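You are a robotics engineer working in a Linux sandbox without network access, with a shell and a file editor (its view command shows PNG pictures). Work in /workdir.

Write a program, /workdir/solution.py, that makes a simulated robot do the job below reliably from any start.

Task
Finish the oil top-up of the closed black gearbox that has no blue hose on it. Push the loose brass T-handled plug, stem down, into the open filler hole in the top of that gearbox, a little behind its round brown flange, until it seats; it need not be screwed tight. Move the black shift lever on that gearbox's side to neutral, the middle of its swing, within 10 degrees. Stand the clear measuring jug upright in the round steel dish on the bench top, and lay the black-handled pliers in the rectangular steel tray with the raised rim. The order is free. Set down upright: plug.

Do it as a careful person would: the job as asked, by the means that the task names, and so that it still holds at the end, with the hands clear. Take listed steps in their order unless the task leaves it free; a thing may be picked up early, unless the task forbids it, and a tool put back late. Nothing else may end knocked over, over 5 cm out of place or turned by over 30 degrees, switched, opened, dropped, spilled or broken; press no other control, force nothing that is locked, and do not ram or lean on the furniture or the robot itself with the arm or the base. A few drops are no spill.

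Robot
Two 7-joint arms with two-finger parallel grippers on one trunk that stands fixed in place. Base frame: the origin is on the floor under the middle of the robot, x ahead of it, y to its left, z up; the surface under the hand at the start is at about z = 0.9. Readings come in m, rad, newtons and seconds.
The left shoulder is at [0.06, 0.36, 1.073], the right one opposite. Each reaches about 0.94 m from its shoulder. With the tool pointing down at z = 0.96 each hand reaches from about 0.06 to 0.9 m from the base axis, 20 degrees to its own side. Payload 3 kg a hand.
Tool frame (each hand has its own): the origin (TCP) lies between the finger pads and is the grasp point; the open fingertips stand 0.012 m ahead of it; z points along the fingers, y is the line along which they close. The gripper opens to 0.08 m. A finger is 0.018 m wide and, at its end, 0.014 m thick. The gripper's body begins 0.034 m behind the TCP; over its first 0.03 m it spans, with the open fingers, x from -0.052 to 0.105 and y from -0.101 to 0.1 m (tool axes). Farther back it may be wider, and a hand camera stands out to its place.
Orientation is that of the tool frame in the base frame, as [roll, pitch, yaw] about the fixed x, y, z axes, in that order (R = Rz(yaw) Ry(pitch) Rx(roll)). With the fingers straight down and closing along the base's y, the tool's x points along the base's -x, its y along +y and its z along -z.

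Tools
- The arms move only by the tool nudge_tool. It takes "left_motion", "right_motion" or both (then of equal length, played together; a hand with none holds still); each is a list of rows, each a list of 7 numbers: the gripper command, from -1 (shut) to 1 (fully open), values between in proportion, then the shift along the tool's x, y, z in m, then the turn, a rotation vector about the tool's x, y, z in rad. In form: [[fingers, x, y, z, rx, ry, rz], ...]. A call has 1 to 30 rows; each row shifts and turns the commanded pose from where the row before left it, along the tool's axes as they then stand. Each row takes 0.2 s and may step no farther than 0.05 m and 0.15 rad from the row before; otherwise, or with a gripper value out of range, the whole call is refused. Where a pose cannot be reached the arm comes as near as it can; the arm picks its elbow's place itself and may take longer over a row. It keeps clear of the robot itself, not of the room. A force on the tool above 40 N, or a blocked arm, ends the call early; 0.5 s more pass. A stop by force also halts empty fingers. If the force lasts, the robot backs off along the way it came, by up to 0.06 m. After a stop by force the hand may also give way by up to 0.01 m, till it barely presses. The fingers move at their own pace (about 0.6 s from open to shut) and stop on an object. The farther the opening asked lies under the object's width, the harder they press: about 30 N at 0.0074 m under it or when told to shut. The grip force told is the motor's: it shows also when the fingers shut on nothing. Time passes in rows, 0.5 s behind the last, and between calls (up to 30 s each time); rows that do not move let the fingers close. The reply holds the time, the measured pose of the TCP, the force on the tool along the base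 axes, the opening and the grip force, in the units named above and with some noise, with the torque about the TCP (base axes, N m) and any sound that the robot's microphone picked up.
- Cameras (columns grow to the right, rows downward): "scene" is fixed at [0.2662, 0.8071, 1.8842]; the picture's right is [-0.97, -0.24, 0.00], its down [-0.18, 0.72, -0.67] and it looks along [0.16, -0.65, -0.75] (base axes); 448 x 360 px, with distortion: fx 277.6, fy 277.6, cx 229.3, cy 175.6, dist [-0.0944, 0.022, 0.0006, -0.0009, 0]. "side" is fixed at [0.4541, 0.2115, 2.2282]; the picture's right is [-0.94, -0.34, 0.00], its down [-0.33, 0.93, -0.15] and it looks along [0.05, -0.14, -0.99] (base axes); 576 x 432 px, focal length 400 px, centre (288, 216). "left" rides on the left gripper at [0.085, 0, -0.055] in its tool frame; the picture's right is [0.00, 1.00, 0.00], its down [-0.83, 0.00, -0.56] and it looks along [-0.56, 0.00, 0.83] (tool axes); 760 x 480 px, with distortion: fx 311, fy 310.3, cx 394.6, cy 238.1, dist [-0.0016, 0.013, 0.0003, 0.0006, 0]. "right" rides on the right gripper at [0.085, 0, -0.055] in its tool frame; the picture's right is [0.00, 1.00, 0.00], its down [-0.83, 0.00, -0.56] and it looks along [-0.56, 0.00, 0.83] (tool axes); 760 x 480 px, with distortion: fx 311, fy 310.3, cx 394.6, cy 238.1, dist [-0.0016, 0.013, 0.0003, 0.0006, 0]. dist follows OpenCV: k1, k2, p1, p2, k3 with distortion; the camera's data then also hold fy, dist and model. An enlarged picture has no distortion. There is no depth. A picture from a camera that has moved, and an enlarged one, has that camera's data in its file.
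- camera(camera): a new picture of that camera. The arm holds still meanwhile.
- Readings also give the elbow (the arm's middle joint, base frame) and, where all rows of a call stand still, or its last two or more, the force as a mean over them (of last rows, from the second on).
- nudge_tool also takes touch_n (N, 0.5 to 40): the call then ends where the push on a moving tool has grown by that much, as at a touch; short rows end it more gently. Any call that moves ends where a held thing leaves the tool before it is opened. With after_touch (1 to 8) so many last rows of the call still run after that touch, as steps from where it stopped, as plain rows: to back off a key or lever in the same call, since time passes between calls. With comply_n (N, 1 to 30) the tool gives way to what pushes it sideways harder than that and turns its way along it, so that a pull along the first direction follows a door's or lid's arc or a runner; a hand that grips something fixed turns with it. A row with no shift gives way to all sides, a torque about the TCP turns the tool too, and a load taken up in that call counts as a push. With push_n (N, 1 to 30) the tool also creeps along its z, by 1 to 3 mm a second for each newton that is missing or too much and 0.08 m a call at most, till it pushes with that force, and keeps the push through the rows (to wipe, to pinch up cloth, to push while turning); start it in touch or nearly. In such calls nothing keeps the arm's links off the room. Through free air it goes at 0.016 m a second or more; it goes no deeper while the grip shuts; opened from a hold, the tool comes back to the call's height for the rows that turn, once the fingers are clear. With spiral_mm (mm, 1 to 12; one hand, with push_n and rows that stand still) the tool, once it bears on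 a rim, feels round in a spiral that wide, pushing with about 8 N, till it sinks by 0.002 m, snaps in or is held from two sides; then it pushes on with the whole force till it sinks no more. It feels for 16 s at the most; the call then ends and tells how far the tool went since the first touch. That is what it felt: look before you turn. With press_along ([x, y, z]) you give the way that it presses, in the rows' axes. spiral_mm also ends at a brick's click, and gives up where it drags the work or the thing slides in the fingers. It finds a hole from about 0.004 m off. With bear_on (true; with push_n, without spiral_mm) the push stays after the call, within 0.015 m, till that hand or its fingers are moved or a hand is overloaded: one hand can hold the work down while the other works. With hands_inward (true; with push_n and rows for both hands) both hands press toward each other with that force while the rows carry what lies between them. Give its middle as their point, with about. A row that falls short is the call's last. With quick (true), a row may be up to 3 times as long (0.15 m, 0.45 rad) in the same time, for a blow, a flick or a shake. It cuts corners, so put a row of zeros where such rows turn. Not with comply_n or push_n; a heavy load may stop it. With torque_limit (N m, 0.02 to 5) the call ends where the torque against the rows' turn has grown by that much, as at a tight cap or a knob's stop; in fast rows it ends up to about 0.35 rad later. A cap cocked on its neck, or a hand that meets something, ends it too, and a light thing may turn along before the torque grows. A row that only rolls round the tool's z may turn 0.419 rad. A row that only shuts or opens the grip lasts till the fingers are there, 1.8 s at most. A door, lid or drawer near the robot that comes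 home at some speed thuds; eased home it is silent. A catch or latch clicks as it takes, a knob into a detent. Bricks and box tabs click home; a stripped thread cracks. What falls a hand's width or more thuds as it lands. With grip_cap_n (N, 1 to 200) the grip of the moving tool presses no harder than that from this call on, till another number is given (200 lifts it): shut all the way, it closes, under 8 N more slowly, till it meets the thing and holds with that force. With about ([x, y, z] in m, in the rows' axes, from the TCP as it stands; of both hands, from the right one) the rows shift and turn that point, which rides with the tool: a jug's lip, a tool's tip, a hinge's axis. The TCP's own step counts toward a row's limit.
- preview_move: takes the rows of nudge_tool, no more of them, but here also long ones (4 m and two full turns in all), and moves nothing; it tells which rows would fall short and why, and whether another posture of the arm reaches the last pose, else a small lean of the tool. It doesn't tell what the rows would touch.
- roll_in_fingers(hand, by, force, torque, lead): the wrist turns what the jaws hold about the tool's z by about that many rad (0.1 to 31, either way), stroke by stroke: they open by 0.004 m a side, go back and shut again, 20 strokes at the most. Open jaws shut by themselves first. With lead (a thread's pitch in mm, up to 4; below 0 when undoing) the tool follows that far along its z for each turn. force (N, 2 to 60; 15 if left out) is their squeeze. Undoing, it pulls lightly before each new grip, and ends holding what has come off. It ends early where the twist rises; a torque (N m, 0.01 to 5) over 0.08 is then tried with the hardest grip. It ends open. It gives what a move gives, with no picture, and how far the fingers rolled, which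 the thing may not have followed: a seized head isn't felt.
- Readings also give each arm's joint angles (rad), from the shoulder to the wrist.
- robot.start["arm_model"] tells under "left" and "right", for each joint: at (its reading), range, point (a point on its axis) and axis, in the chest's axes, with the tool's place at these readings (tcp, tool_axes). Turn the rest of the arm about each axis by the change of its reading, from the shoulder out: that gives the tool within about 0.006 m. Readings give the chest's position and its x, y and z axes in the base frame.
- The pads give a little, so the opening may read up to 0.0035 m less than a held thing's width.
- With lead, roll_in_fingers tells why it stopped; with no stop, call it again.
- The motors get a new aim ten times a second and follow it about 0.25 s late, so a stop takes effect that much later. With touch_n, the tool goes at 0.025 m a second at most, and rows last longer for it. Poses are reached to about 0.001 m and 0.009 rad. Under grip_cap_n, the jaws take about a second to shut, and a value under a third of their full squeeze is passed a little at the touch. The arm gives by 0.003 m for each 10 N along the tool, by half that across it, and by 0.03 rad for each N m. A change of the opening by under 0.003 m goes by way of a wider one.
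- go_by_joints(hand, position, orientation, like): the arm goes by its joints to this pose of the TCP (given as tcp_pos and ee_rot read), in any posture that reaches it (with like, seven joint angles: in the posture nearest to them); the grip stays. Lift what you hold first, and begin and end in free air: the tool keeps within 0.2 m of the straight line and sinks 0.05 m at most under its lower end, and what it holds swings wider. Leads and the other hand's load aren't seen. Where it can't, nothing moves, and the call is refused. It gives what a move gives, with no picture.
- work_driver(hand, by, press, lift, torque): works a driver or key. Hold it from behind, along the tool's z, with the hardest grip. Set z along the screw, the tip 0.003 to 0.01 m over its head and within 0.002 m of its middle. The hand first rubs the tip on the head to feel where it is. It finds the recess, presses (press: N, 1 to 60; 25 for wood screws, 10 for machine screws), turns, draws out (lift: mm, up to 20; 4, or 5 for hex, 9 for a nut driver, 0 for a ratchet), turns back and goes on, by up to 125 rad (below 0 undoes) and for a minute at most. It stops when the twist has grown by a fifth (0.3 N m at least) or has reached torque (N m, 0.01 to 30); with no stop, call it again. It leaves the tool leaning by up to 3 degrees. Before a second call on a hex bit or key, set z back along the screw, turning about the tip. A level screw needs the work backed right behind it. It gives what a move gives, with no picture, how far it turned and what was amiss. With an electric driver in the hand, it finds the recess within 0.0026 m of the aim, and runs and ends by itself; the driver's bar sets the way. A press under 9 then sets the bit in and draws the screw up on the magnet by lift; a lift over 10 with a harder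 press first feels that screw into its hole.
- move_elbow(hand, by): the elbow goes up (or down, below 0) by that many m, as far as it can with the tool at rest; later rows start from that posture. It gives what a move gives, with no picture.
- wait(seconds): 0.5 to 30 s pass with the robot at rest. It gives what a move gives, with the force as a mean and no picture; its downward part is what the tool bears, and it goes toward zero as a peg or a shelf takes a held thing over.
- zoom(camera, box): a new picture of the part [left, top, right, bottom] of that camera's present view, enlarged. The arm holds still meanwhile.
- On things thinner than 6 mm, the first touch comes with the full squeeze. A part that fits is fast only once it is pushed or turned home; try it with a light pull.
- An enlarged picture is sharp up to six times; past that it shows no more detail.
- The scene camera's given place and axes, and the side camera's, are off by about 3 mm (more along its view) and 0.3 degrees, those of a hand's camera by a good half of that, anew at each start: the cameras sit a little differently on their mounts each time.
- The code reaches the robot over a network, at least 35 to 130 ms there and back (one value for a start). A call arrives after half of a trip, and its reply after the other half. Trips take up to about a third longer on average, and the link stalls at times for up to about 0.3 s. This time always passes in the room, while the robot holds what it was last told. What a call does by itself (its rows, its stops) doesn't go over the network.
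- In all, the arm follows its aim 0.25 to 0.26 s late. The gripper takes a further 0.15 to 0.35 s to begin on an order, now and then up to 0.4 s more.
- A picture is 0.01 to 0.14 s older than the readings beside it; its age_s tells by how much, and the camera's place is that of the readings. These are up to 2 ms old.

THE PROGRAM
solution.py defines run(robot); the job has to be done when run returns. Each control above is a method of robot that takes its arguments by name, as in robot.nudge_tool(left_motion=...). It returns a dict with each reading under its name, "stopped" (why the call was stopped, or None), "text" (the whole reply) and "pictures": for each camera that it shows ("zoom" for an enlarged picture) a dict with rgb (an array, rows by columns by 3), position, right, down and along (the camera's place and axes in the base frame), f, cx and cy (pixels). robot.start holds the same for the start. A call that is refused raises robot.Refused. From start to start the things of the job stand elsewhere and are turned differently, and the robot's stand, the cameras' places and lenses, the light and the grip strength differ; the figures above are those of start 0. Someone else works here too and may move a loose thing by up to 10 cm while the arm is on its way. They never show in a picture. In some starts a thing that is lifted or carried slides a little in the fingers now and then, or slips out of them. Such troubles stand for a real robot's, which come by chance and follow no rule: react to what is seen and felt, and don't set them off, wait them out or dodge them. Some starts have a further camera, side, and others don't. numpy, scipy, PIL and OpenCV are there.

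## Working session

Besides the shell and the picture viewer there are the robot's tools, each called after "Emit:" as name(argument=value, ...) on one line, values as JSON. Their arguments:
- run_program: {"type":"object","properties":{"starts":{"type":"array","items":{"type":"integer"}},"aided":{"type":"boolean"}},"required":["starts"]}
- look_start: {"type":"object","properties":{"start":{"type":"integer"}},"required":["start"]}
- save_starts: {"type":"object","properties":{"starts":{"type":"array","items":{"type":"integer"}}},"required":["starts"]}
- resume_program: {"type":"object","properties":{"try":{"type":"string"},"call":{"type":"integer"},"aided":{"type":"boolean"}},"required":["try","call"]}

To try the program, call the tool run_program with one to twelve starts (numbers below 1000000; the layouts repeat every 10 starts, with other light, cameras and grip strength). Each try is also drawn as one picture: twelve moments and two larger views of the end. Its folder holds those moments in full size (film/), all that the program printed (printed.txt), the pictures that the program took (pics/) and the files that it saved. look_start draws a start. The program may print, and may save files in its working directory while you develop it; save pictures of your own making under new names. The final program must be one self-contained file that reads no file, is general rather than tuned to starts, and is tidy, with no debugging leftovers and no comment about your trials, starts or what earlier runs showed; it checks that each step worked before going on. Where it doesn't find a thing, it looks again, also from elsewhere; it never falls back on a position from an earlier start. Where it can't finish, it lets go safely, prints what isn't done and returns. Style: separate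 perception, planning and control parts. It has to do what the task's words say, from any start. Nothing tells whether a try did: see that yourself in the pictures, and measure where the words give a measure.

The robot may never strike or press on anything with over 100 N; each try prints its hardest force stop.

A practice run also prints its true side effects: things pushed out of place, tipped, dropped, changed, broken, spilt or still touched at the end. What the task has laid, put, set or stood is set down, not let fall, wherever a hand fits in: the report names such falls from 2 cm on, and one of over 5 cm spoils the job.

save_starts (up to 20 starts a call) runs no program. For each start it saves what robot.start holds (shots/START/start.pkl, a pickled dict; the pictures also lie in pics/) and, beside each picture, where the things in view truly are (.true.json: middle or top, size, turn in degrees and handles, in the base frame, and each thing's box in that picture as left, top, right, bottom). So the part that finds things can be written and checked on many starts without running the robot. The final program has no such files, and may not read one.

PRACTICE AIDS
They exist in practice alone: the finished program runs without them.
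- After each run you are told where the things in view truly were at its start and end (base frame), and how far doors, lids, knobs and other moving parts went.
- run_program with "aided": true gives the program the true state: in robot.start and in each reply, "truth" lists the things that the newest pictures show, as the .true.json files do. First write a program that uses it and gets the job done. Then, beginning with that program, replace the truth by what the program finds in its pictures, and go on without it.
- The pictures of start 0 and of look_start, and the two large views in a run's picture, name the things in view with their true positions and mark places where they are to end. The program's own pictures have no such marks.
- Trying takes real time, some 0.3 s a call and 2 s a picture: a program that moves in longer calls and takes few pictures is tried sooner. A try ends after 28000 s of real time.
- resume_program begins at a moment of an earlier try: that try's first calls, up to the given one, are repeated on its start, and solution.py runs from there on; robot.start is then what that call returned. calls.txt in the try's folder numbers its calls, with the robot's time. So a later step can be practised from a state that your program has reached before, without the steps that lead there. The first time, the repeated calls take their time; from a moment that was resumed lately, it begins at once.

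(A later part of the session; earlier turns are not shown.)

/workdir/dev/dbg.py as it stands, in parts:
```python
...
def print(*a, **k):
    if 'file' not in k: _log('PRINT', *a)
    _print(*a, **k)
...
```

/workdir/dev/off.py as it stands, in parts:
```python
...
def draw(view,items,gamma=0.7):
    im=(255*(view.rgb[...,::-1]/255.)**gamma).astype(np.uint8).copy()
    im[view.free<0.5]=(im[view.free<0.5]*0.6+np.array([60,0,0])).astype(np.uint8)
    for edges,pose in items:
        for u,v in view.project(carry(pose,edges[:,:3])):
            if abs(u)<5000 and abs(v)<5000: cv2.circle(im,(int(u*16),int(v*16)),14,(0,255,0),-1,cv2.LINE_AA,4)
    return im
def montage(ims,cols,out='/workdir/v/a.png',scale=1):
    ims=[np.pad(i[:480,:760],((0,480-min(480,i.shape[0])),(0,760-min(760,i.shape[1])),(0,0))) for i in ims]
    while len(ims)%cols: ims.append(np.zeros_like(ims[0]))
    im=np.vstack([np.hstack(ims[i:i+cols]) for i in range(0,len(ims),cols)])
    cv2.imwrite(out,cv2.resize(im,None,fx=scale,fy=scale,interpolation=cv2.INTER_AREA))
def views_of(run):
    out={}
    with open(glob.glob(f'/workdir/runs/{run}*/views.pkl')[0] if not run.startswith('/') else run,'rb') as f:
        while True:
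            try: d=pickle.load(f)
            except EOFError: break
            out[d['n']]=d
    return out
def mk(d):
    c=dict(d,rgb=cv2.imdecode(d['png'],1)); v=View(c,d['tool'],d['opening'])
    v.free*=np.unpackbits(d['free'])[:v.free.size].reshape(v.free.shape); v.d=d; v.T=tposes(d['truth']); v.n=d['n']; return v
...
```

```bash
cd /workdir && sed -n '/LIES 0/,/LIES 1/p' runs/033_start0/log.txt | grep -v "sight\|  fit" | cut -c1-190 | head -90
```

```text
[ 47  71.2] LIES 0 {'name': 'circlip pliers', 'centre': [0.416, 0.556, 0.918], 'size': [0.18, 0.054, 0.014], 'yaw': -126.0, 'tilt': 8, 'foot_top_z': [0.897, 0.938]}
[ 56  81.3]    mv l 5  [0.4692 0.1987 1.3679] w 0.0801 j7 0.063  
[ 57  83.7]    mv r 5  [ 0.4703 -0.2017  1.3711] w 0.0802 j7 0.33  
[ 65  94.0]    mv l 6  [0.2498 0.1372 1.2974] w 0.0801 j7 0.079  
[ 66  96.6]    mv r 6  [ 0.2521 -0.1418  1.3005] w 0.0802 j7 0.541  
[ 72  96.6] plans_to_goal pliers 0 [] 0.0s
[ 72  96.6] plans_to_put_aside pliers 2 [('l', 6.04, 45), ('l', 6.59, -134)] 0.1s
[ 73 106.4]    mv r 4  [ 0.3096 -0.2711  1.3697] w 0.0802 j7 0.284  
[ 75 110.3]    mv l 12  [0.4266 0.4868 1.3006] w 0.0237 j7 0.66  
[ 76 113.3]    mv l 8  [0.5475 0.4911 1.0187] w 0.0237 j7 0.969  
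[ 77 113.3] plans_to_put_aside pliers 3 [('l', 1.92, 51), ('l', 2.13, -128), ('l', 6.82, 19)] 0.1s
[ 79 116.3]    mv l 3  [0.4979 0.4914 1.1182] w 0.0237 j7 0.85  
[ 80 118.5]    mv l 8  [0.4072 0.6031 1.1197] w 0.0237 j7 0.047  
[ 81 119.7]    mv l 3  [0.4079 0.604  1.0326] w 0.0237 j7 0.042  
[ 83 121.9]    mv l 4  [0.404  0.5973 0.9575] w 0.0237 j7 0.232  
[ 84 121.9] is_at True 84 pliers (0.4126,0.5707,0.9103) y46 t12 err[ 2.2 -0.6 11.3] -1
[ 85 123.5]    mv l 2  [0.4057 0.6026 0.9538] w 0.0237 j7 0.269  
[ 86 126.5]    mv l 12 {'touch_n': 3} [0.4027 0.5961 0.9195] w 0.0237 j7 0.29  
[ 87 126.5] is_at True 87 pliers (0.4126,0.5707,0.9103) y46 t12 err[ 2.2 -0.6 11.3] -1
[ 88 128.0]    mv l 1 {'grip_cap_n': 200} [0.4027 0.5963 0.9197] w 0.0092 j7 0.283  
[ 89 129.6]    mv l 5  [0.4067 0.6054 0.9694] w 0.0092 j7 0.258  
[ 90 130.4]    mv l 1  [0.4064 0.6053 0.9727] w 0.0092 j7 0.257  
[ 91 134.2]    mv l 16  [0.6001 0.3278 0.9724] w 0.0092 j7 1.005  
[ 92 136.4]    mv l 8 {'touch_n': 3} [0.5997 0.3279 0.9344] w 0.0092 j7 1.073  
[ 93 138.7]    mv l 13 {'touch_n': 3} [0.6001 0.3275 0.9229] w 0.0092 j7 1.093 STOP touch 
[ 94 139.8]    mv l 1 {'grip_cap_n': 200} [0.6002 0.3276 0.9231] w 0.024 j7 1.093  
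[ 95 141.0]    mv l 3  [0.5988 0.3304 0.9563] w 0.024 j7 1.019  
[ 96 142.2]    mv l 2  [0.5975 0.3354 1.0333] w 0.024 j7 0.873  
[ 97 142.2] plans_to_goal pliers 4 [('l', 2.3, -128), ('l', 2.75, 19), ('l', 2.91, -160), ('l', 2.94, 51)] 0.0s
[ 99 148.9]    mv l 26  [0.5351 0.3089 1.0326] w 0.024 j7 -2.171  
[100 150.6]    mv l 2  [0.5845 0.3082 1.0305] w 0.024 j7 -2.039  
[102 153.0]    mv l 4  [0.5887 0.3136 0.9575] w 0.024 j7 -1.854  
[103 153.0] is_at True 103 pliers (0.6038,0.3016,0.9132) y37 t10 err[-0.3 -0.4 15.2] -1
[104 154.7]    mv l 2  [0.5897 0.3239 0.9612] w 0.024 j7 -2.005  
[105 157.7]    mv l 12 {'touch_n': 3} [0.5962 0.3258 0.928 ] w 0.024 j7 -1.861  
[106 157.7] is_at True 106 pliers (0.6038,0.3016,0.9132) y37 t10 err[-0.3 -0.4 15.2] -1
[107 159.1]    mv l 1 {'grip_cap_n': 200} [0.5961 0.3259 0.9279] w 0.009 j7 -1.861  
[108 160.3]    mv l 5  [0.5929 0.3234 0.9485] w 0.0 j7 -1.937 STOP stopped in row 4 (left hand): the held thing left the tool; the commanded pose is now the measured one 
[108 160.3] PRINT pliers: stopped in row 4 (left hand): the held thing left the tool; the commanded pose is now the measured one
[109 161.5]    mv l 1 {'grip_cap_n': 200} [0.5926 0.3235 0.9481] w 0.0253 j7 -1.936  
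[110 164.1]    mv l 10 {'touch_n': 8} [0.5847 0.3216 0.9934] w 0.0253 j7 -2.119  
[111 166.7]    mv l 10  [0.4633 0.3217 1.369 ] w 0.0253 j7 -2.423  
[112 171.1]    mv l 19  [0.3092 0.2705 1.3695] w 0.0253 j7 -0.623  
[113 172.7]    mv l 1 {'grip_cap_n': 200} [0.3091 0.2705 1.3695] w 0.0804 j7 -0.623  
[121 172.7] plans_to_goal pliers 4 [('l', 2.26, -128), ('l', 2.72, 19), ('l', 2.88, -160), ('l', 2.91, 51)] 0.0s
[123 184.8]    mv l 19  [0.455  0.3247 1.3694] w 0.0241 j7 -2.419  
[124 187.4]    mv l 9  [0.5737 0.3238 1.0346] w 0.0241 j7 -2.269  
[126 189.7]    mv l 4  [0.5872 0.3253 0.9617] w 0.0241 j7 -2.077  
[127 189.7] is_at True 127 pliers (0.6015,0.3039,0.9138) y38 t10 err[ 0.4  1.  15.8] 0
[128 193.3]    mv l 12 {'touch_n': 3} [0.594  0.3269 0.9278] w 0.0241 j7 -1.948  
[129 193.3] is_at True 129 pliers (0.6015,0.3039,0.9138) y38 t10 err[ 0.4  1.  15.8] 0
[130 194.7]    mv l 1 {'grip_cap_n': 200} [0.594  0.3269 0.9279] w 0.0091 j7 -1.948  
[131 195.8]    mv l 5  [0.5909 0.3255 0.945 ] w 0.0001 j7 -2.011 STOP stopped in row 3 (left hand): the held thing left the tool; the commanded pose is now the measured one ['heard: thud']
[131 195.8] PRINT pliers: stopped in row 3 (left hand): the held thing left the tool; the commanded pose is now the measured one
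[132 197.0]    mv l 1 {'grip_cap_n': 200} [0.5911 0.3254 0.945 ] w 0.0251 j7 -2.011  
[133 199.6]    mv l 10 {'touch_n': 8} [0.5818 0.3244 0.9897] w 0.0251 j7 -2.176  
[134 202.2]    mv l 10  [0.4608 0.3243 1.3695] w 0.0251 j7 -2.419  
[135 206.6]    mv l 19  [0.3105 0.2698 1.3716] w 0.0251 j7 -0.588  
[136 208.0]    mv l 1 {'grip_cap_n': 200} [0.3108 0.2697 1.3714] w 0.0797 j7 -0.588  
[144 208.0] plans_to_goal pliers 4 [('l', 2.12, -112), ('l', 2.66, -144), ('l', 2.74, 35), ('l', 2.95, 67)] 0.0s
[146 219.4]    mv l 16  [0.4571 0.3266 1.3704] w 0.0242 j7 -2.129  
[147 222.8]    mv l 10  [0.5736 0.3254 1.0242] w 0.0242 j7 -1.943  
[149 225.0]    mv l 4  [0.5745 0.3247 0.949 ] w 0.0242 j7 -1.815  
[150 225.0] is_at True 150 pliers (0.5873,0.3039,0.9000) y52 t0 err[ 0.5 -1.6  0. ] -1
[151 228.5]    mv l 12 {'touch_n': 3} [0.5754 0.3262 0.914 ] w 0.0242 j7 -1.723  
[152 228.5] is_at True 152 pliers (0.5873,0.3039,0.9000) y52 t0 err[ 0.5 -1.6  0. ] -1
[153 229.9]    mv l 1 {'grip_cap_n': 200} [0.5759 0.3266 0.9141] w 0.0089 j7 -1.721  
[154 231.5]    mv l 5  [0.5766 0.3261 0.9643] w 0.0089 j7 -1.843  
[156 232.4]    mv l 1  [0.5761 0.3262 0.9664] w 0.0089 j7 -1.847  
[157 235.2]    mv l 11  [0.3777 0.4342 0.9673] w 0.0089 j7 -1.843  
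[160 237.1]    mv l 3  [0.3245 0.4506 0.9669] w 0.0089 j7 -1.866  
[161 237.1] PRINT pliers: the tray is out of reach with the pliers held this way
[162 240.9]    mv l 13  [0.5766 0.3284 0.9663] w 0.0089 j7 -1.854  ['heard: thud']
[163 241.7]    mv l 1  [0.5769 0.3277 0.965 ] w 0.0089 j7 -1.847  
[164 244.0]    mv l 8 {'touch_n': 3} [0.5768 0.3279 0.9329] w 0.0089 j7 -1.761 STOP touch ['heard: thud']
[165 245.2]    mv l 1 {'grip_cap_n': 200} [0.5768 0.3279 0.9328] w 0.0239 j7 -1.759  
[166 246.3]    mv l 3  [0.5756 0.3271 0.9677] w 0.0239 j7 -1.848  
[167 247.5]    mv l 2  [0.5757 0.3267 1.0436] w 0.0239 j7 -1.983  
[169 249.4]    mv l 1 {'grip_cap_n': 200} [0.5758 0.3269 1.0434] w 0.0391 j7 -1.981  
[170 251.8]    mv l 9 {'touch_n': 8} [0.5766 0.3271 1.0881] w 0.0391 j7 -2.016  
[171 254.0]    mv l 8  [0.4573 0.3274 1.3711] w 0.0391 j7 -2.173  
[172 257.8]    mv l 16  [0.3109 0.2719 1.371 ] w 0.0391 j7 -0.639  
[173 259.5]    mv l 1 {'grip_cap_n': 200} [0.311  0.2716 1.371 ] w 0.08 j7 -0.639  
[181 259.5] plans_to_goal pliers 3 [('l', 5.81, -133), ('l', 6.07, 46), ('l', 7.11, 78)] 0.0s
[183 270.6]    mv l 19  [0.3816 0.3134 1.3709] w 0.0238 j7 -2.489  
[184 273.0]    mv l 9  [0.4992 0.3143 1.044 ] w 0.0238 j7 -2.426  
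[185 274.3]    mv l 3  [0.6001 0.313  1.0242] w 0.0238 j7 -2.225  
[187 276.5]    mv l 4  [0.5999 0.3123 0.9503] w 0.0238 j7 -2.164  
[188 276.5] is_at True 188 pliers (0.5761,0.3124,0.9000) y64 t0 err[-1.  -0.5  0. ] -1
[189 277.8]    mv l 1  [0.5972 0.313  0.9487] w 0.0238 j7 -2.122  
```

View /workdir/runs/033_start0/film.png

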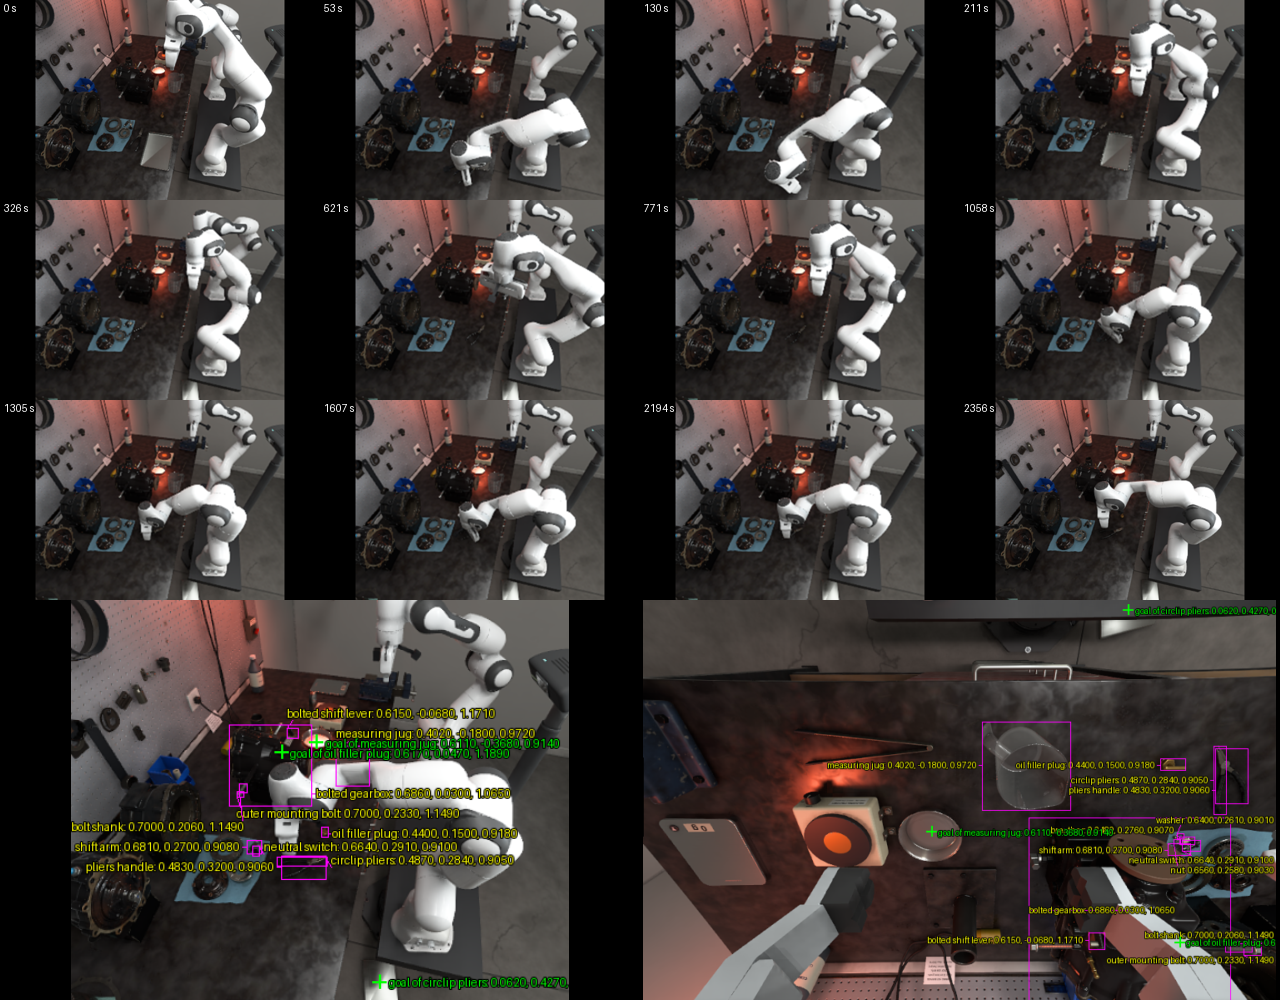

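```bash
cd /workdir/dev && cat > t25.py <<'E'
from off import *
V=views_of('033_start0')
ns=[n for n in V if 96<n<170]; print(ns)
montage([cv2.putText(draw(mk(V[n]),[]),str(n),(20,30),0,1,(0,255,255),2) for n in (97,101,148,152,158,167)if n in V],2)
E
python t25.py; sed -n '/^\[152 /,/^\[162 /p' ../runs/033_start0/log.txt | cut -c1-170
```

```text
[97, 101, 103, 106, 114, 115, 116, 117, 118, 119, 120, 121, 125, 127, 129, 137, 138, 139, 140, 141, 142, 143, 144, 148, 150, 152, 158, 161, 168]
[152 228.5]   fit [152] 0.49 pliers (0.5862,0.3001,0.9000) y52 t0 err[-0.6 -5.5  0. ] -1
[152 228.5]   fit [152] 0.61 pliers (0.5878,0.3049,0.9017) y53 t0 err[ 1.  -0.7  1.7] -1
[152 228.5] is_at True 152 pliers (0.5873,0.3039,0.9000) y52 t0 err[ 0.5 -1.6  0. ] -1
[153 229.9]    mv l 1 {'grip_cap_n': 200} [0.5759 0.3266 0.9141] w 0.0089 j7 -1.721  
[154 231.5]    mv l 5  [0.5766 0.3261 0.9643] w 0.0089 j7 -1.843  
[156 232.4]    mv l 1  [0.5761 0.3262 0.9664] w 0.0089 j7 -1.847  
[157 235.2]    mv l 11  [0.3777 0.4342 0.9673] w 0.0089 j7 -1.843  
[158 235.2] sight 1 [0.78, 0.53, 0.46, 0.46, 0.4] tray (0.3191,0.4283,0.9000) y-81 t0 err[ 1.1 -1.7  0. ] -1 0.5s
[158 235.2]   fit [158] 0.14 tray (0.3893,0.4305,0.9000) y-114 t0 err[71.3  0.5  0. ] -34
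[158 235.2]   fit [158] 0.13 tray (0.4071,0.4153,0.8904) y-109 t0 err[ 89.1 -14.7  -9.6] -29
[158 235.2]   fit [158] 0.75 tray (0.3189,0.4289,0.9000) y-81 t0 err[ 0.9 -1.1  0. ] -1
[158 235.2]   fit [158] 0.78 tray (0.3188,0.4277,0.8994) y-81 t0 err[ 0.8 -2.3 -0.6] -1
[160 237.1]    mv l 3  [0.3245 0.4506 0.9669] w 0.0089 j7 -1.866  
[161 237.1] sight 1 [0.65, 0.62, 0.52, 0.37, 0.31] tray (0.2618,0.4521,0.9000) y-68 t0 err[-10.2  25.1   0. ] -0 0.5s
[161 237.1]   fit [161] 0.23 tray (0.2954,0.4271,0.9000) y-82 t0 err[23.4  0.1 -0. ] -14
[161 237.1]   fit [161] 0.39 tray (0.2949,0.4283,0.8983) y-71 t0 err[22.9  1.3 -1.7] -3
[161 237.1]   fit [161] 0.65 tray (0.2618,0.4521,0.9000) y-68 t0 err[-10.2  25.1  -0. ] -0
[161 237.1]   fit [161] 0.66 tray (0.2622,0.4511,0.8997) y-68 t0 err[-9.8 24.1 -0.3] -0
[161 237.1] PRINT pliers: the tray is out of reach with the pliers held this way
[162 240.9]    mv l 13  [0.5766 0.3284 0.9663] w 0.0089 j7 -1.854  ['heard: thud']
```

View /workdir/v/a.png

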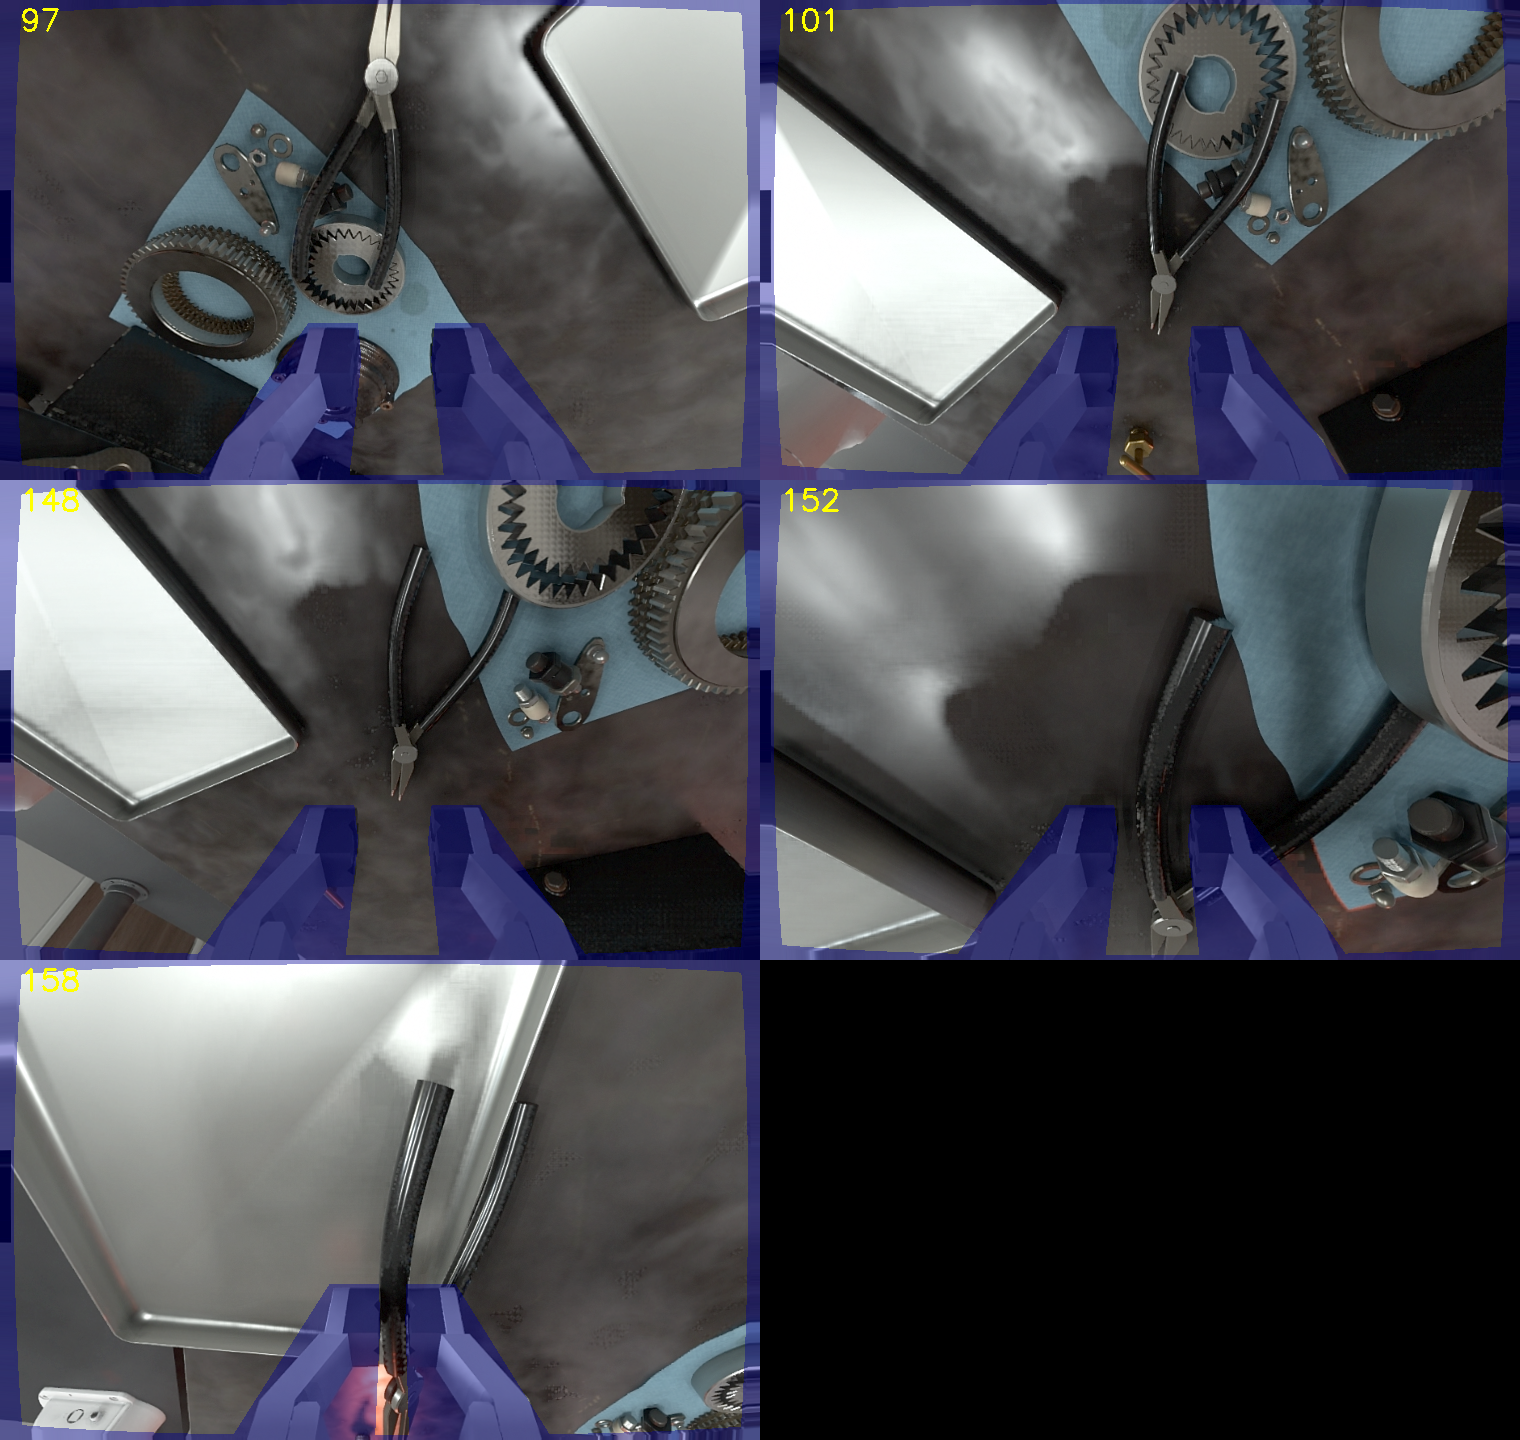

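```bash
cd /workdir && sed -n '/LIES 0/,/plans_to_goal/p' runs/033_start0/log.txt | grep "fit.*(0.[34][0-9]*,0.5" | cut -c1-110 | awk '{print}' | tail -24; for s in 3 8; do echo == $s; grep "LIES\|PRINT\|plans_to\|STOP stopped\|is_at False\|touch_n': 3} .*STOP" runs/033_start$s/log.txt | cut -c1-165; done
```

```text
[ 55  71.2]   fit [55] 0.39 pliers (0.4120,0.5647,0.8978) y50 t0 err[ 1.6 -6.5 -1.2] 2
[ 55  71.2]   fit [55] 0.39 pliers (0.4121,0.5648,0.9000) y45 t0 err[ 1.7 -6.4  1. ] -2
[ 55  71.2]   fit [55] 0.39 pliers (0.4121,0.5650,0.8999) y45 t0 err[ 1.7 -6.2  0.9] -2
[ 55  71.2]   fit [55] 0.53 pliers (0.4176,0.5751,0.8978) y43 t10 err[ 7.2  3.9 -1.2] -4
[ 55  71.2]   fit [55] 0.47 pliers (0.4152,0.5725,0.9035) y44 t11 err[4.9 1.2 4.5] -3
[ 55  71.2]   fit [55] 0.47 pliers (0.4108,0.5652,0.9155) y45 t12 err[ 0.5 -6.  16.5] -2
[ 60  83.7]   fit [60] 0.54 pliers (0.4135,0.5637,0.9000) y49 t0 err[ 3.1 -7.5  1. ] 2
[ 60  83.7]   fit [60] 0.53 pliers (0.4133,0.5603,0.9045) y49 t0 err[  2.9 -10.9   5.5] 2
[ 60  83.7]   fit [60] 0.54 pliers (0.4134,0.5636,0.9000) y49 t0 err[ 3.  -7.6  1. ] 2
[ 60  83.7]   fit [60] 0.54 pliers (0.4134,0.5635,0.9001) y49 t0 err[ 3.1 -7.7  1.1] 2
[ 60  83.7]   fit [60] 0.57 pliers (0.4168,0.5710,0.8986) y51 t10 err[ 6.4 -0.2 -0.4] 3
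[ 60  83.7]   fit [60] 0.57 pliers (0.4167,0.5620,0.9107) y52 t10 err[ 6.3 -9.2 11.7] 5
[ 60  83.7]   fit [60] 0.56 pliers (0.4165,0.5565,0.9182) y53 t11 err[  6.1 -14.7  19.2] 5
[ 63  83.7]   fit [63] 0.54 pliers (0.4134,0.5636,0.9000) y49 t0 err[ 3.  -7.6  1. ] 2
[ 63  83.7]   fit [63] 0.53 pliers (0.4132,0.5602,0.9045) y49 t0 err[  2.9 -11.    5.5] 2
[ 63  83.7]   fit [63] 0.54 pliers (0.4134,0.5636,0.9000) y49 t0 err[ 3.1 -7.6  1. ] 2
[ 63  83.7]   fit [63] 0.54 pliers (0.4134,0.5637,0.8997) y49 t0 err[ 3.  -7.5  0.7] 2
[ 63  83.7]   fit [63] 0.57 pliers (0.4165,0.5707,0.8984) y51 t10 err[ 6.2 -0.5 -0.6] 4
[ 63  83.7]   fit [63] 0.57 pliers (0.4167,0.5634,0.9087) y52 t10 err[ 6.3 -7.8  9.7] 5
[ 63  83.7]   fit [63] 0.56 pliers (0.4165,0.5557,0.9193) y53 t11 err[  6.1 -15.5  20.3] 5
[ 70  96.6]   fit [70] 0.31 pliers (0.4124,0.5631,0.9000) y49 t0 err[ 2.  -8.1  1. ] 1
[ 70  96.6]   fit [70] 0.31 pliers (0.4123,0.5623,0.9010) y48 t0 err[ 1.9 -8.9  2. ] 1
[ 71  96.6]   fit [71] 0.31 pliers (0.4126,0.5631,0.9000) y49 t0 err[ 2.2 -8.1  1. ] 1
[ 71  96.6]   fit [71] 0.35 pliers (0.4118,0.5626,0.9010) y50 t0 err[ 1.5 -8.6  2. ] 2
== 3
[ 15   3.1] plans_to_goal pliers 4 [('l', 2.72, -114), ('l', 3.86, 65), ('l', 4.79, -82), ('r', 7.23, 97)] 0.0s
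[ 31  50.8]    mv l 13 {'touch_n': 3} [0.4007 0.3532 0.9347] w 0.0097 j7 -0.876 STOP touch 
[ 40  61.8] LIES 0 {'name': 'circlip pliers', 'centre': [0.409, 0.335, 0.919], 'size': [0.18, 0.054, 0.014], 'yaw': -47.0, 'tilt': 10, 'foot_top_z': [0.897, 0.941]}
[ 48  61.8] plans_to_goal pliers 3 [('l', 1.99, -68), ('l', 6.71, -36), ('r', 9.52, 143)] 0.0s
[ 54  78.2] is_at False 54 pliers (0.3897,0.3394,0.9000) y130 t0 err[-3.3  7.   1. ] 4
[ 55  80.0] plans_to_goal pliers 3 [('l', 4.65, -35), ('r', 7.34, 144), ('l', 7.96, -67)] 0.0s
[ 59  82.8] plans_to_goal pliers 2 [('l', 1.93, -70), ('l', 4.18, -39)] 0.0s
[ 79 107.9]    mv l 13 {'touch_n': 3} [0.4373 0.2199 0.9166] w 0.0099 j7 -1.204 STOP touch 
[ 83 111.1] PRINT round 0 tilt 10 True
[ 83 111.1] plans_to_goal pliers 4 [('l', 1.91, -68), ('l', 2.24, -100), ('r', 3.62, 111), ('r', 3.93, 79)] 0.0s
[ 91 122.4]    mv l 12 {'touch_n': 3} [0.3941 0.2071 0.9161] w 0.0237 j7 -0.565 STOP touch 
[ 99 135.7]    mv l 13 {'touch_n': 3} [0.3753 0.3002 0.9305] w 0.0092 j7 0.761 STOP touch 
[108 145.4] LIES 1 {'name': 'circlip pliers', 'centre': [0.383, 0.343, 0.906], 'size': [0.18, 0.054, 0.014], 'yaw': 21.0, 'tilt': 27, 'foot_top_z': [0.876, 0.937]}
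[116 145.4] plans_to_goal pliers 8 [('l', 4.13, -4), ('l', 4.54, 27), ('l', 4.72, -184), ('l', 4.91, -152)] 0.1s
[125 165.8]    mv l 12 {'touch_n': 3} [0.3612 0.3474 0.9203] w 0.0241 j7 0.033 STOP touch 
[127 167.3] PRINT pliers: the fingers did not close on the pliers
[140 177.2] plans_to_goal pliers 3 [('l', 4.6, -5), ('l', 5.48, 28), ('l', 5.84, -151)] 0.0s
[148 196.1]    mv l 12 {'touch_n': 3} [0.374  0.3589 0.924 ] w 0.0237 j7 -0.115 STOP touch 
[149 197.6] plans_to_goal pliers 0 [] 0.0s
[149 197.6] plans_to_put_aside pliers 3 [('l', 2.85, 25), ('l', 3.5, -154), ('l', 11.93, -10)] 0.0s
[159 209.5] PRINT pliers: the fingers did not close on the pliers
[172 219.9] plans_to_goal pliers 8 [('l', 4.73, 30), ('l', 5.02, -149), ('r', 7.11, 30), ('l', 7.28, -1)] 0.1s
[194 255.6]    mv l 13 {'touch_n': 3} [0.4112 0.2098 0.9165] w 0.0088 j7 -0.267 STOP touch 
[198 259.1] PRINT round 1 tilt 27 True
[198 259.1] plans_to_goal pliers 4 [('l', 1.98, -59), ('l', 2.28, -91), ('r', 3.7, 120), ('r', 4.11, 88)] 0.0s
[205 268.5]    mv l 12 {'touch_n': 3} [0.4115 0.2118 0.9165] w 0.0243 j7 -0.281 STOP touch 
[213 280.4]    mv l 13 {'touch_n': 3} [0.338  0.1305 0.9304] w 0.0095 j7 0.873 STOP touch 
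[222 290.2] LIES 2 {'name': 'circlip pliers', 'centre': [0.366, 0.159, 0.925], 'size': [0.18, 0.054, 0.014], 'yaw': -8.0, 'tilt': 12, 'foot_top_z': [0.898, 0.951]}
[230 290.2] plans_to_goal pliers 8 [('l', 3.87, -4), ('l', 4.73, -184), ('r', 5.37, 175), ('r', 5.9, -4)] 0.1s
[241 311.1]    mv l 5  [0.3385 0.1319 0.9445] w 0.0001 j7 0.855 STOP stopped in row 3 (left hand): the held thing left the tool; the commanded pose is now the measur
[241 311.1] PRINT pliers: stopped in row 3 (left hand): the held thing left the tool; the commanded pose is now the measured one
[255 321.2] plans_to_goal pliers 8 [('l', 3.22, -1), ('l', 4.01, -181), ('r', 4.69, 178), ('r', 5.15, -1)] 0.1s
[273 351.3]    mv l 13 {'touch_n': 3} [0.4107 0.2159 0.9185] w 0.009 j7 -0.298 STOP touch 
[277 354.8] PRINT round 2 tilt 12 True
[277 354.8] plans_to_goal pliers 4 [('l', 1.95, -59), ('l', 2.25, -91), ('r', 3.71, 120), ('r', 4.17, 88)] 0.0s
[285 364.8]    mv l 12 {'touch_n': 3} [0.4112 0.216  0.916 ] w 0.0238 j7 -0.316 STOP touch 
[293 376.1]    mv l 13 {'touch_n': 3} [0.3234 0.2948 0.9302] w 0.009 j7 -1.004 STOP touch 
[302 387.8] LIES 3 {'name': 'circlip pliers', 'centre': [0.346, 0.263, 0.923], 'size': [0.18, 0.054, 0.014], 'yaw': -115.0, 'tilt': 0, 'foot_top_z': [0.916, 0.931]}
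[310 387.8] plans_to_goal pliers 8 [('l', 7.34, -139), ('l', 7.85, 40), ('l', 8.11, -107), ('r', 8.98, 72)] 0.1s
[329 422.4]    mv l 13 {'touch_n': 3} [0.4541 0.2259 0.9195] w 0.0095 j7 -0.75 STOP touch 
[333 425.9] PRINT round 3 tilt 0 True
[333 425.9] plans_to_goal pliers 4 [('l', 1.99, -59), ('l', 2.29, -91), ('r', 3.72, 120), ('r', 4.19, 88)] 0.0s
[348 446.8]    mv l 13 {'touch_n': 3} [0.3928 0.3571 0.9317] w 0.0093 j7 -0.963 STOP touch 
[357 458.3] LIES 4 {'name': 'circlip pliers', 'centre': [0.419, 0.323, 0.922], 'size': [0.18, 0.054, 0.014], 'yaw': -101.0, 'tilt': 11, 'foot_top_z': [0.898, 0.946]}
[382 480.1] plans_to_goal pliers 0 [] 0.0s
[382 480.1] plans_to_put_aside pliers 0 [] 0.0s
[382 480.1] PRINT pliers: no way to take the pliers
[402 500.5] plans_to_goal pliers 4 [('l', 1.91, -93), ('l', 3.17, 86), ('l', 7.27, -124), ('l', 8.01, 55)] 0.0s
[422 536.6]    mv l 13 {'touch_n': 3} [0.4123 0.2163 0.9163] w 0.0089 j7 -0.415 STOP touch 
[426 540.1] PRINT round 4 tilt 11 True
== 8
[ 18   3.4] plans_to_goal pliers 4 [('l', 2.18, 97), ('l', 2.42, 65), ('l', 2.62, -114), ('l', 2.94, -82)] 0.0s
[ 34  52.4]    mv l 13 {'touch_n': 3} [0.4229 0.5541 0.9319] w 0.0091 j7 0.941 STOP touch 
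[ 43  63.6] LIES 0 {'name': 'circlip pliers', 'centre': [0.451, 0.522, 0.922], 'size': [0.18, 0.054, 0.014], 'yaw': -105.0, 'tilt': 12, 'foot_top_z': [0.897, 0.948]}
[ 71  88.8] plans_to_goal pliers 0 [] 0.0s
[ 71  88.8] plans_to_put_aside pliers 1 [('l', 10.93, 24)] 0.0s
[ 76 105.3] plans_to_put_aside pliers 0 [] 0.0s
[ 76 105.3] PRINT pliers: no way to take the pliers
[118 153.5] plans_to_goal pliers 4 [('l', 2.81, 81), ('l', 3.33, 50), ('l', 3.94, -98), ('l', 4.01, -129)] 0.0s
[137 188.6]    mv l 13 {'touch_n': 3} [0.3431 0.489  0.9229] w 0.0091 j7 -0.075 STOP touch 
[141 192.1] PRINT round 0 tilt 12 True
[141 192.1] plans_to_goal pliers 2 [('l', 0.37, 5), ('l', 1.56, -26)] 0.0s
[151 203.0] PRINT setup the fingers did not close on the pliers
[158 213.3] LIES 1 {'name': 'circlip pliers', 'centre': [0.317, 0.456, 0.909], 'size': [0.18, 0.054, 0.014], 'yaw': 177.0, 'tilt': 0, 'foot_top_z': [0.902, 0.916]}
[163 213.3] plans_to_goal pliers 2 [('l', 1.58, -27), ('l', 6.42, 4)] 0.0s
[171 230.2]    mv l 12 {'touch_n': 3} [0.3376 0.4433 0.9163] w 0.0239 j7 -0.454 STOP touch 
[182 241.7]    mv l 13 {'touch_n': 3} [0.3446 0.4721 0.9168] w 0.0099 j7 -0.483 STOP touch 
[186 245.1] PRINT round 1 tilt 0 True
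[186 245.1] plans_to_goal pliers 2 [('l', 1.48, -25), ('l', 2.7, 6)] 0.0s
[194 255.0]    mv l 12 {'touch_n': 3} [0.3445 0.4733 0.9174] w 0.024 j7 -0.538 STOP touch 
[202 268.8]    mv l 13 {'touch_n': 3} [0.4268 0.6099 0.9244] w 0.01 j7 0.675 STOP touch 
[211 279.7] LIES 2 {'name': 'circlip pliers', 'centre': [0.42, 0.586, 0.917], 'size': [0.18, 0.054, 0.014], 'yaw': -84.0, 'tilt': 8, 'foot_top_z': [0.897, 0.937]}
[219 279.7] plans_to_goal pliers 4 [('l', 1.24, 103), ('l', 1.73, 71), ('l', 2.08, -108), ('l', 2.27, -76)] 0.0s
[238 314.4]    mv l 13 {'touch_n': 3} [0.3436 0.4882 0.9164] w 0.0095 j7 -0.082 STOP touch 
[242 317.8] PRINT round 2 tilt 8 True
[242 317.8] plans_to_goal pliers 2 [('l', 1.53, -25), ('l', 6.37, 6)] 0.0s
[259 341.4]    mv l 13 {'touch_n': 3} [0.4127 0.4733 0.9333] w 0.0097 j7 -2.192 STOP touch 
[268 353.7] LIES 3 {'name': 'circlip pliers', 'centre': [0.422, 0.489, 0.918], 'size': [0.18, 0.054, 0.014], 'yaw': 71.0, 'tilt': 15, 'foot_top_z': [0.901, 0.936]}
[275 353.7] plans_to_goal pliers 4 [('l', 3.41, -102), ('l', 3.72, 44), ('l', 3.83, -135), ('l', 4.88, 77)] 0.0s
[293 387.3]    mv l 13 {'touch_n': 3} [0.3433 0.4871 0.9171] w 0.0091 j7 -0.145 STOP touch 
[297 390.5] PRINT round 3 tilt 15 True
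[297 390.5] plans_to_goal pliers 2 [('l', 1.56, -26), ('l', 6.38, 5)] 0.0s
[313 411.6]    mv l 13 {'touch_n': 3} [0.4467 0.5179 0.9323] w 0.0095 j7 0.094 STOP touch 
[322 421.4] LIES 4 {'name': 'circlip pliers', 'centre': [0.427, 0.509, 0.923], 'size': [0.18, 0.054, 0.014], 'yaw': -134.0, 'tilt': 0, 'foot_top_z': [0.916, 0.93]}
[328 421.4] plans_to_goal pliers 4 [('l', 5.91, 54), ('l', 6.41, 22), ('l', 7.34, -125), ('l', 7.85, -157)] 0.0s
[346 450.6]    mv l 13 {'touch_n': 3} [0.3475 0.4887 0.9208] w 0.0094 j7 -0.044 STOP touch 
[350 453.9] PRINT round 4 tilt 0 True
```

```bash
cd /workdir && f(){ awk -v a=$2 -v b=$3 '{n=substr($0,2,4)+0} n>=a&&n<=b' runs/033_start$1/log.txt | grep "  fit" | awk '{k=$0; sub(/.*fit /,"",k); split(k,p," "); if(p[2]>best[p[1]]){best[p[1]]=p[2]; line[p[1]]=k}} END{for(i in line) print line[i]}' | sort -t[ -k2 -n | cut -c1-100; }; echo s0; f 0 48 77; echo s3; f 3 358 402; echo s8; f 8 44 118
```

```text
s0
[50] 0.53 pliers (0.3887,-0.4992,0.9265) y-101 t26 err[  -21.7 -1070.4    27.5] -149
[51] 0.50 pliers (0.3984,-0.5318,0.9096) y-93 t7 err[  -12.  -1103.     10.6] -140
[52] 0.53 pliers (0.4165,0.5732,0.9009) y43 t10 err[6.1 2.  1.9] -4
[53] 0.40 pliers (0.4681,0.5010,0.9001) y-112 t18 err[ 57.7 -70.2   1.1] -160
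[54] 0.34 pliers (0.5011,0.4536,0.9048) y91 t21 err[  90.7 -117.6    5.8] 44
[55] 0.53 pliers (0.4176,0.5751,0.8978) y43 t10 err[ 7.2  3.9 -1.2] -4
[60] 0.57 pliers (0.4168,0.5710,0.8986) y51 t10 err[ 6.4 -0.2 -0.4] 3
[61] 0.44 pliers (0.3956,-0.4822,0.9046) y-93 t7 err[  -14.7 -1053.4     5.6] -141
[62] 0.43 pliers (0.7637,-0.6626,0.9000) y-72 t0 err[  353.3 -1233.8     1. ] -119
[63] 0.57 pliers (0.4165,0.5707,0.8984) y51 t10 err[ 6.2 -0.5 -0.6] 4
[64] 0.37 pliers (0.4991,0.4626,0.9007) y83 t27 err[  88.8 -108.6    1.7] 36
[69] 0.50 pliers (0.3955,-0.4772,0.9000) y-93 t0 err[  -14.8 -1048.4     1. ] -140
[70] 0.53 pliers (0.2996,0.4118,0.8967) y-91 t11 err[-110.8 -159.4   -2.3] -139
[71] 0.53 pliers (0.2952,0.4051,0.9111) y-93 t9 err[-115.2 -166.1   12.1] -140
[72] 0.64 pliers (0.4762,0.4834,0.9160) y-101 t45 err[ 65.9 -87.8  17. ] -148
[77] 0.77 pliers (0.4132,0.5687,0.9108) y37 t5 err[ 2.8 -2.5 11.8] -11
s3
[360] 0.51 pliers (0.3963,-0.6475,0.9094) y-103 t34 err[ -11.2 -981.9    9.4] -175
[361] 0.50 pliers (0.3885,-0.6087,0.9191) y-94 t13 err[ -18.9 -943.1   19.1] -167
[362] 0.53 pliers (0.3937,-0.6453,0.9153) y-100 t20 err[ -13.8 -979.7   15.3] -172
[363] 0.37 pliers (0.4336,-0.6003,0.9000) y87 t0 err[  26.2 -934.7   -0. ] 14
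[364] 0.39 pliers (0.4973,0.2430,0.9216) y112 t32 err[ 89.8 -91.5  21.6] 40
[365] 0.47 pliers (0.4041,0.3486,0.8968) y66 t18 err[-3.3 14.2 -3.2] -7
[370] 0.55 pliers (0.3986,-0.6386,0.9026) y-93 t24 err[  -8.9 -973.     2.6] -166
[371] 0.54 pliers (0.3961,-0.6109,0.9259) y-97 t13 err[ -11.4 -945.3   25.9] -170
[372] 0.45 pliers (0.4041,0.3324,0.8993) y74 t7 err[-3.4 -2.  -0.7] 1
[373] 0.45 pliers (0.4037,0.3229,0.9179) y72 t12 err[ -3.8 -11.5  17.9] -1
[374] 0.40 pliers (0.5113,0.1943,0.9035) y-82 t12 err[ 103.9 -140.1    3.5] -155
[379] 0.50 pliers (0.3845,-0.5808,0.9203) y-96 t11 err[ -22.9 -915.2   20.3] -169
[380] 0.44 pliers (0.2531,-0.4585,0.8976) y-106 t9 err[-154.3 -793.    -2.4] -179
[381] 0.53 pliers (0.3980,0.3244,0.9182) y72 t11 err[ -9.4 -10.   18.2] -0
[382] 1.21 pliers (0.5166,0.2323,0.9125) y108 t51 err[ 109.1 -102.1   12.5] 35
[387] 0.50 pliers (0.3888,-0.6076,0.9193) y-94 t13 err[ -18.6 -942.    19.3] -167
[388] 0.51 pliers (0.3958,-0.6477,0.9089) y-103 t28 err[ -11.7 -982.1    8.9] -176
[389] 0.53 pliers (0.3997,-0.6563,0.8990) y-100 t23 err[  -7.8 -990.7   -1. ] -173
[390] 0.37 pliers (0.4338,-0.6008,0.9000) y87 t0 err[  26.4 -935.2    0. ] 15
[391] 0.40 pliers (0.5041,0.2406,0.9025) y113 t37 err[ 96.7 -93.8   2.5] 41
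[392] 0.47 pliers (0.4030,0.3482,0.9000) y65 t19 err[-4.5 13.8 -0. ] -7
[397] 0.54 pliers (0.3990,-0.6225,0.9219) y-93 t26 err[  -8.5 -956.9   21.9] -165
[398] 0.71 pliers (0.4039,0.3368,0.8974) y72 t12 err[-3.6  2.4 -2.6] -0
[399] 0.11 pliers (0.3176,0.6163,0.8930) y-34 t11 err[-89.9 281.9  -7. ] -106
[400] 0.14 pliers (0.2921,0.2921,0.9279) y1 t7 err[-115.4  -42.3   27.9] -72
[401] 0.73 pliers (0.4039,0.3351,0.9066) y72 t13 err[-3.5  0.7  6.6] -0
[402] 0.37 pliers (0.5029,0.2492,0.8930) y114 t30 err[ 95.5 -85.2  -7. ] 41
s8
[46] 0.54 pliers (0.4456,0.5276,0.9090) y70 t4 err[ 5.3 -6.6 10. ] 2
[47] 0.46 pliers (0.3378,-0.4315,0.9222) y-96 t12 err[-102.4 -965.7   23.2] -164
[48] 0.45 pliers (0.3467,0.5425,0.9003) y-23 t15 err[-93.6   8.3   1.3] -91
[49] 0.47 pliers (0.3479,-0.4854,0.9016) y-94 t8 err[  -92.4 -1019.6     2.6] -162
[50] 0.54 pliers (0.4494,0.5323,0.9003) y71 t0 err[ 9.1 -1.9  1.3] 2
[51] 0.45 pliers (0.3462,0.5421,0.9012) y-23 t15 err[-94.1   8.    2.2] -92
[56] 0.49 pliers (0.3514,-0.4414,0.8994) y-97 t27 err[ -88.9 -975.6    0.4] -165
[57] 0.40 pliers (0.3503,-0.4868,0.9000) y-97 t0 err[  -90. -1021.     1.] -166
[58] 0.43 pliers (0.4478,0.5236,0.9011) y71 t5 err[  7.5 -10.6   2.1] 2
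[59] 0.31 pliers (0.3303,0.5651,0.8947) y174 t8 err[-110.    30.9   -4.3] 105
[60] 0.31 pliers (0.3304,0.5664,0.8933) y164 t7 err[-109.9   32.3   -5.7] 96
[61] 0.43 pliers (0.4477,0.5229,0.9023) y71 t5 err[  7.4 -11.2   3.3] 2
[66] 0.37 pliers (0.3089,0.5635,0.9101) y163 t2 err[-131.4   29.4   11.1] 95
[67] 0.53 pliers (0.3419,-0.4225,0.8992) y-92 t6 err[ -98.4 -956.7    0.2] -160
[68] 0.71 pliers (0.3044,0.5475,0.9042) y180 t43 err[-135.9   13.3    5.2] 111
[69] 0.39 pliers (0.2283,0.3011,0.9030) y74 t4 err[-212. -233.    4.] 6
[70] 0.40 pliers (0.3074,0.5540,0.9177) y167 t9 err[-132.9   19.9   18.7] 98
[71] 0.43 pliers (0.3398,0.5609,0.8957) y-12 t22 err[-100.5   26.7   -3.3] -80
[76] 0.57 pliers (0.3041,0.5558,0.9135) y174 t106 err[-136.2   21.6   14.5] 105
[84] 0.55 pliers (0.4489,0.5324,0.9002) y71 t0 err[ 8.6 -1.8  1.2] 2
[85] 0.45 pliers (0.3419,-0.4121,0.9000) y-99 t0 err[ -98.4 -946.2    1. ] -168
[86] 0.45 pliers (0.3394,-0.4513,0.9216) y-95 t12 err[-100.9 -985.5   22.6] -164
[87] 0.46 pliers (0.3460,-0.4816,0.9099) y-94 t10 err[  -94.3 -1015.8    10.9] -162
[88] 0.54 pliers (0.4490,0.5325,0.9000) y71 t0 err[ 8.7 -1.7  1. ] 2
[89] 0.45 pliers (0.3468,0.5421,0.9008) y-22 t15 err[-93.5   7.9   1.8] -90
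[94] 0.46 pliers (0.3485,-0.4432,0.8987) y-98 t17 err[ -91.8 -977.4   -0.3] -166
[95] 0.39 pliers (0.3486,-0.4732,0.9000) y-97 t0 err[  -91.7 -1007.4     1. ] -165
[96] 0.31 pliers (0.3286,0.5634,0.8980) y167 t4 err[-111.7   29.2   -1. ] 98
[97] 0.41 pliers (0.4478,0.5243,0.9001) y71 t6 err[ 7.5 -9.9  1.1] 2
[98] 0.31 pliers (0.3285,0.5639,0.8971) y167 t5 err[-111.8   29.7   -1.9] 98
[99] 0.43 pliers (0.4487,0.5189,0.9086) y73 t11 err[  8.5 -15.2   9.6] 4
[104] 0.38 pliers (0.3108,0.5544,0.9175) y167 t9 err[-129.4   20.2   18.5] 98
[105] 0.51 pliers (0.3379,-0.4501,0.9205) y-98 t20 err[-102.3 -984.3   21.5] -166
[106] 0.58 pliers (0.3305,-0.4231,0.9324) y-102 t24 err[-109.8 -957.3   33.4] -171
[107] 0.35 pliers (0.1914,0.3006,0.9130) y92 t15 err[-248.8 -233.6   14. ] 23
[108] 0.36 pliers (0.3140,0.5737,0.8993) y162 t4 err[-126.3   39.5    0.3] 94
[109] 0.37 pliers (0.3427,0.5632,0.8921) y-11 t17 err[-97.6  29.   -6.9] -80
[114] 0.35 pliers (0.3131,0.3679,0.8947) y-172 t20 err[-127.2 -166.2   -4.3] 120
[115] 0.20 pliers (0.2371,0.3177,0.9322) y-170 t31 err[-203.2 -216.5   33.2] 121
[116] 0.21 pliers (0.2439,0.2965,0.9160) y-144 t9 err[-196.4 -237.7   17. ] 147
[117] 0.38 pliers (0.3160,0.5770,0.9041) y159 t18 err[-124.3   42.8    5.1] 90
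[118] 0.75 pliers (0.4421,0.5307,0.9266) y67 t17 err[ 1.8 -3.5 27.6] -2
```

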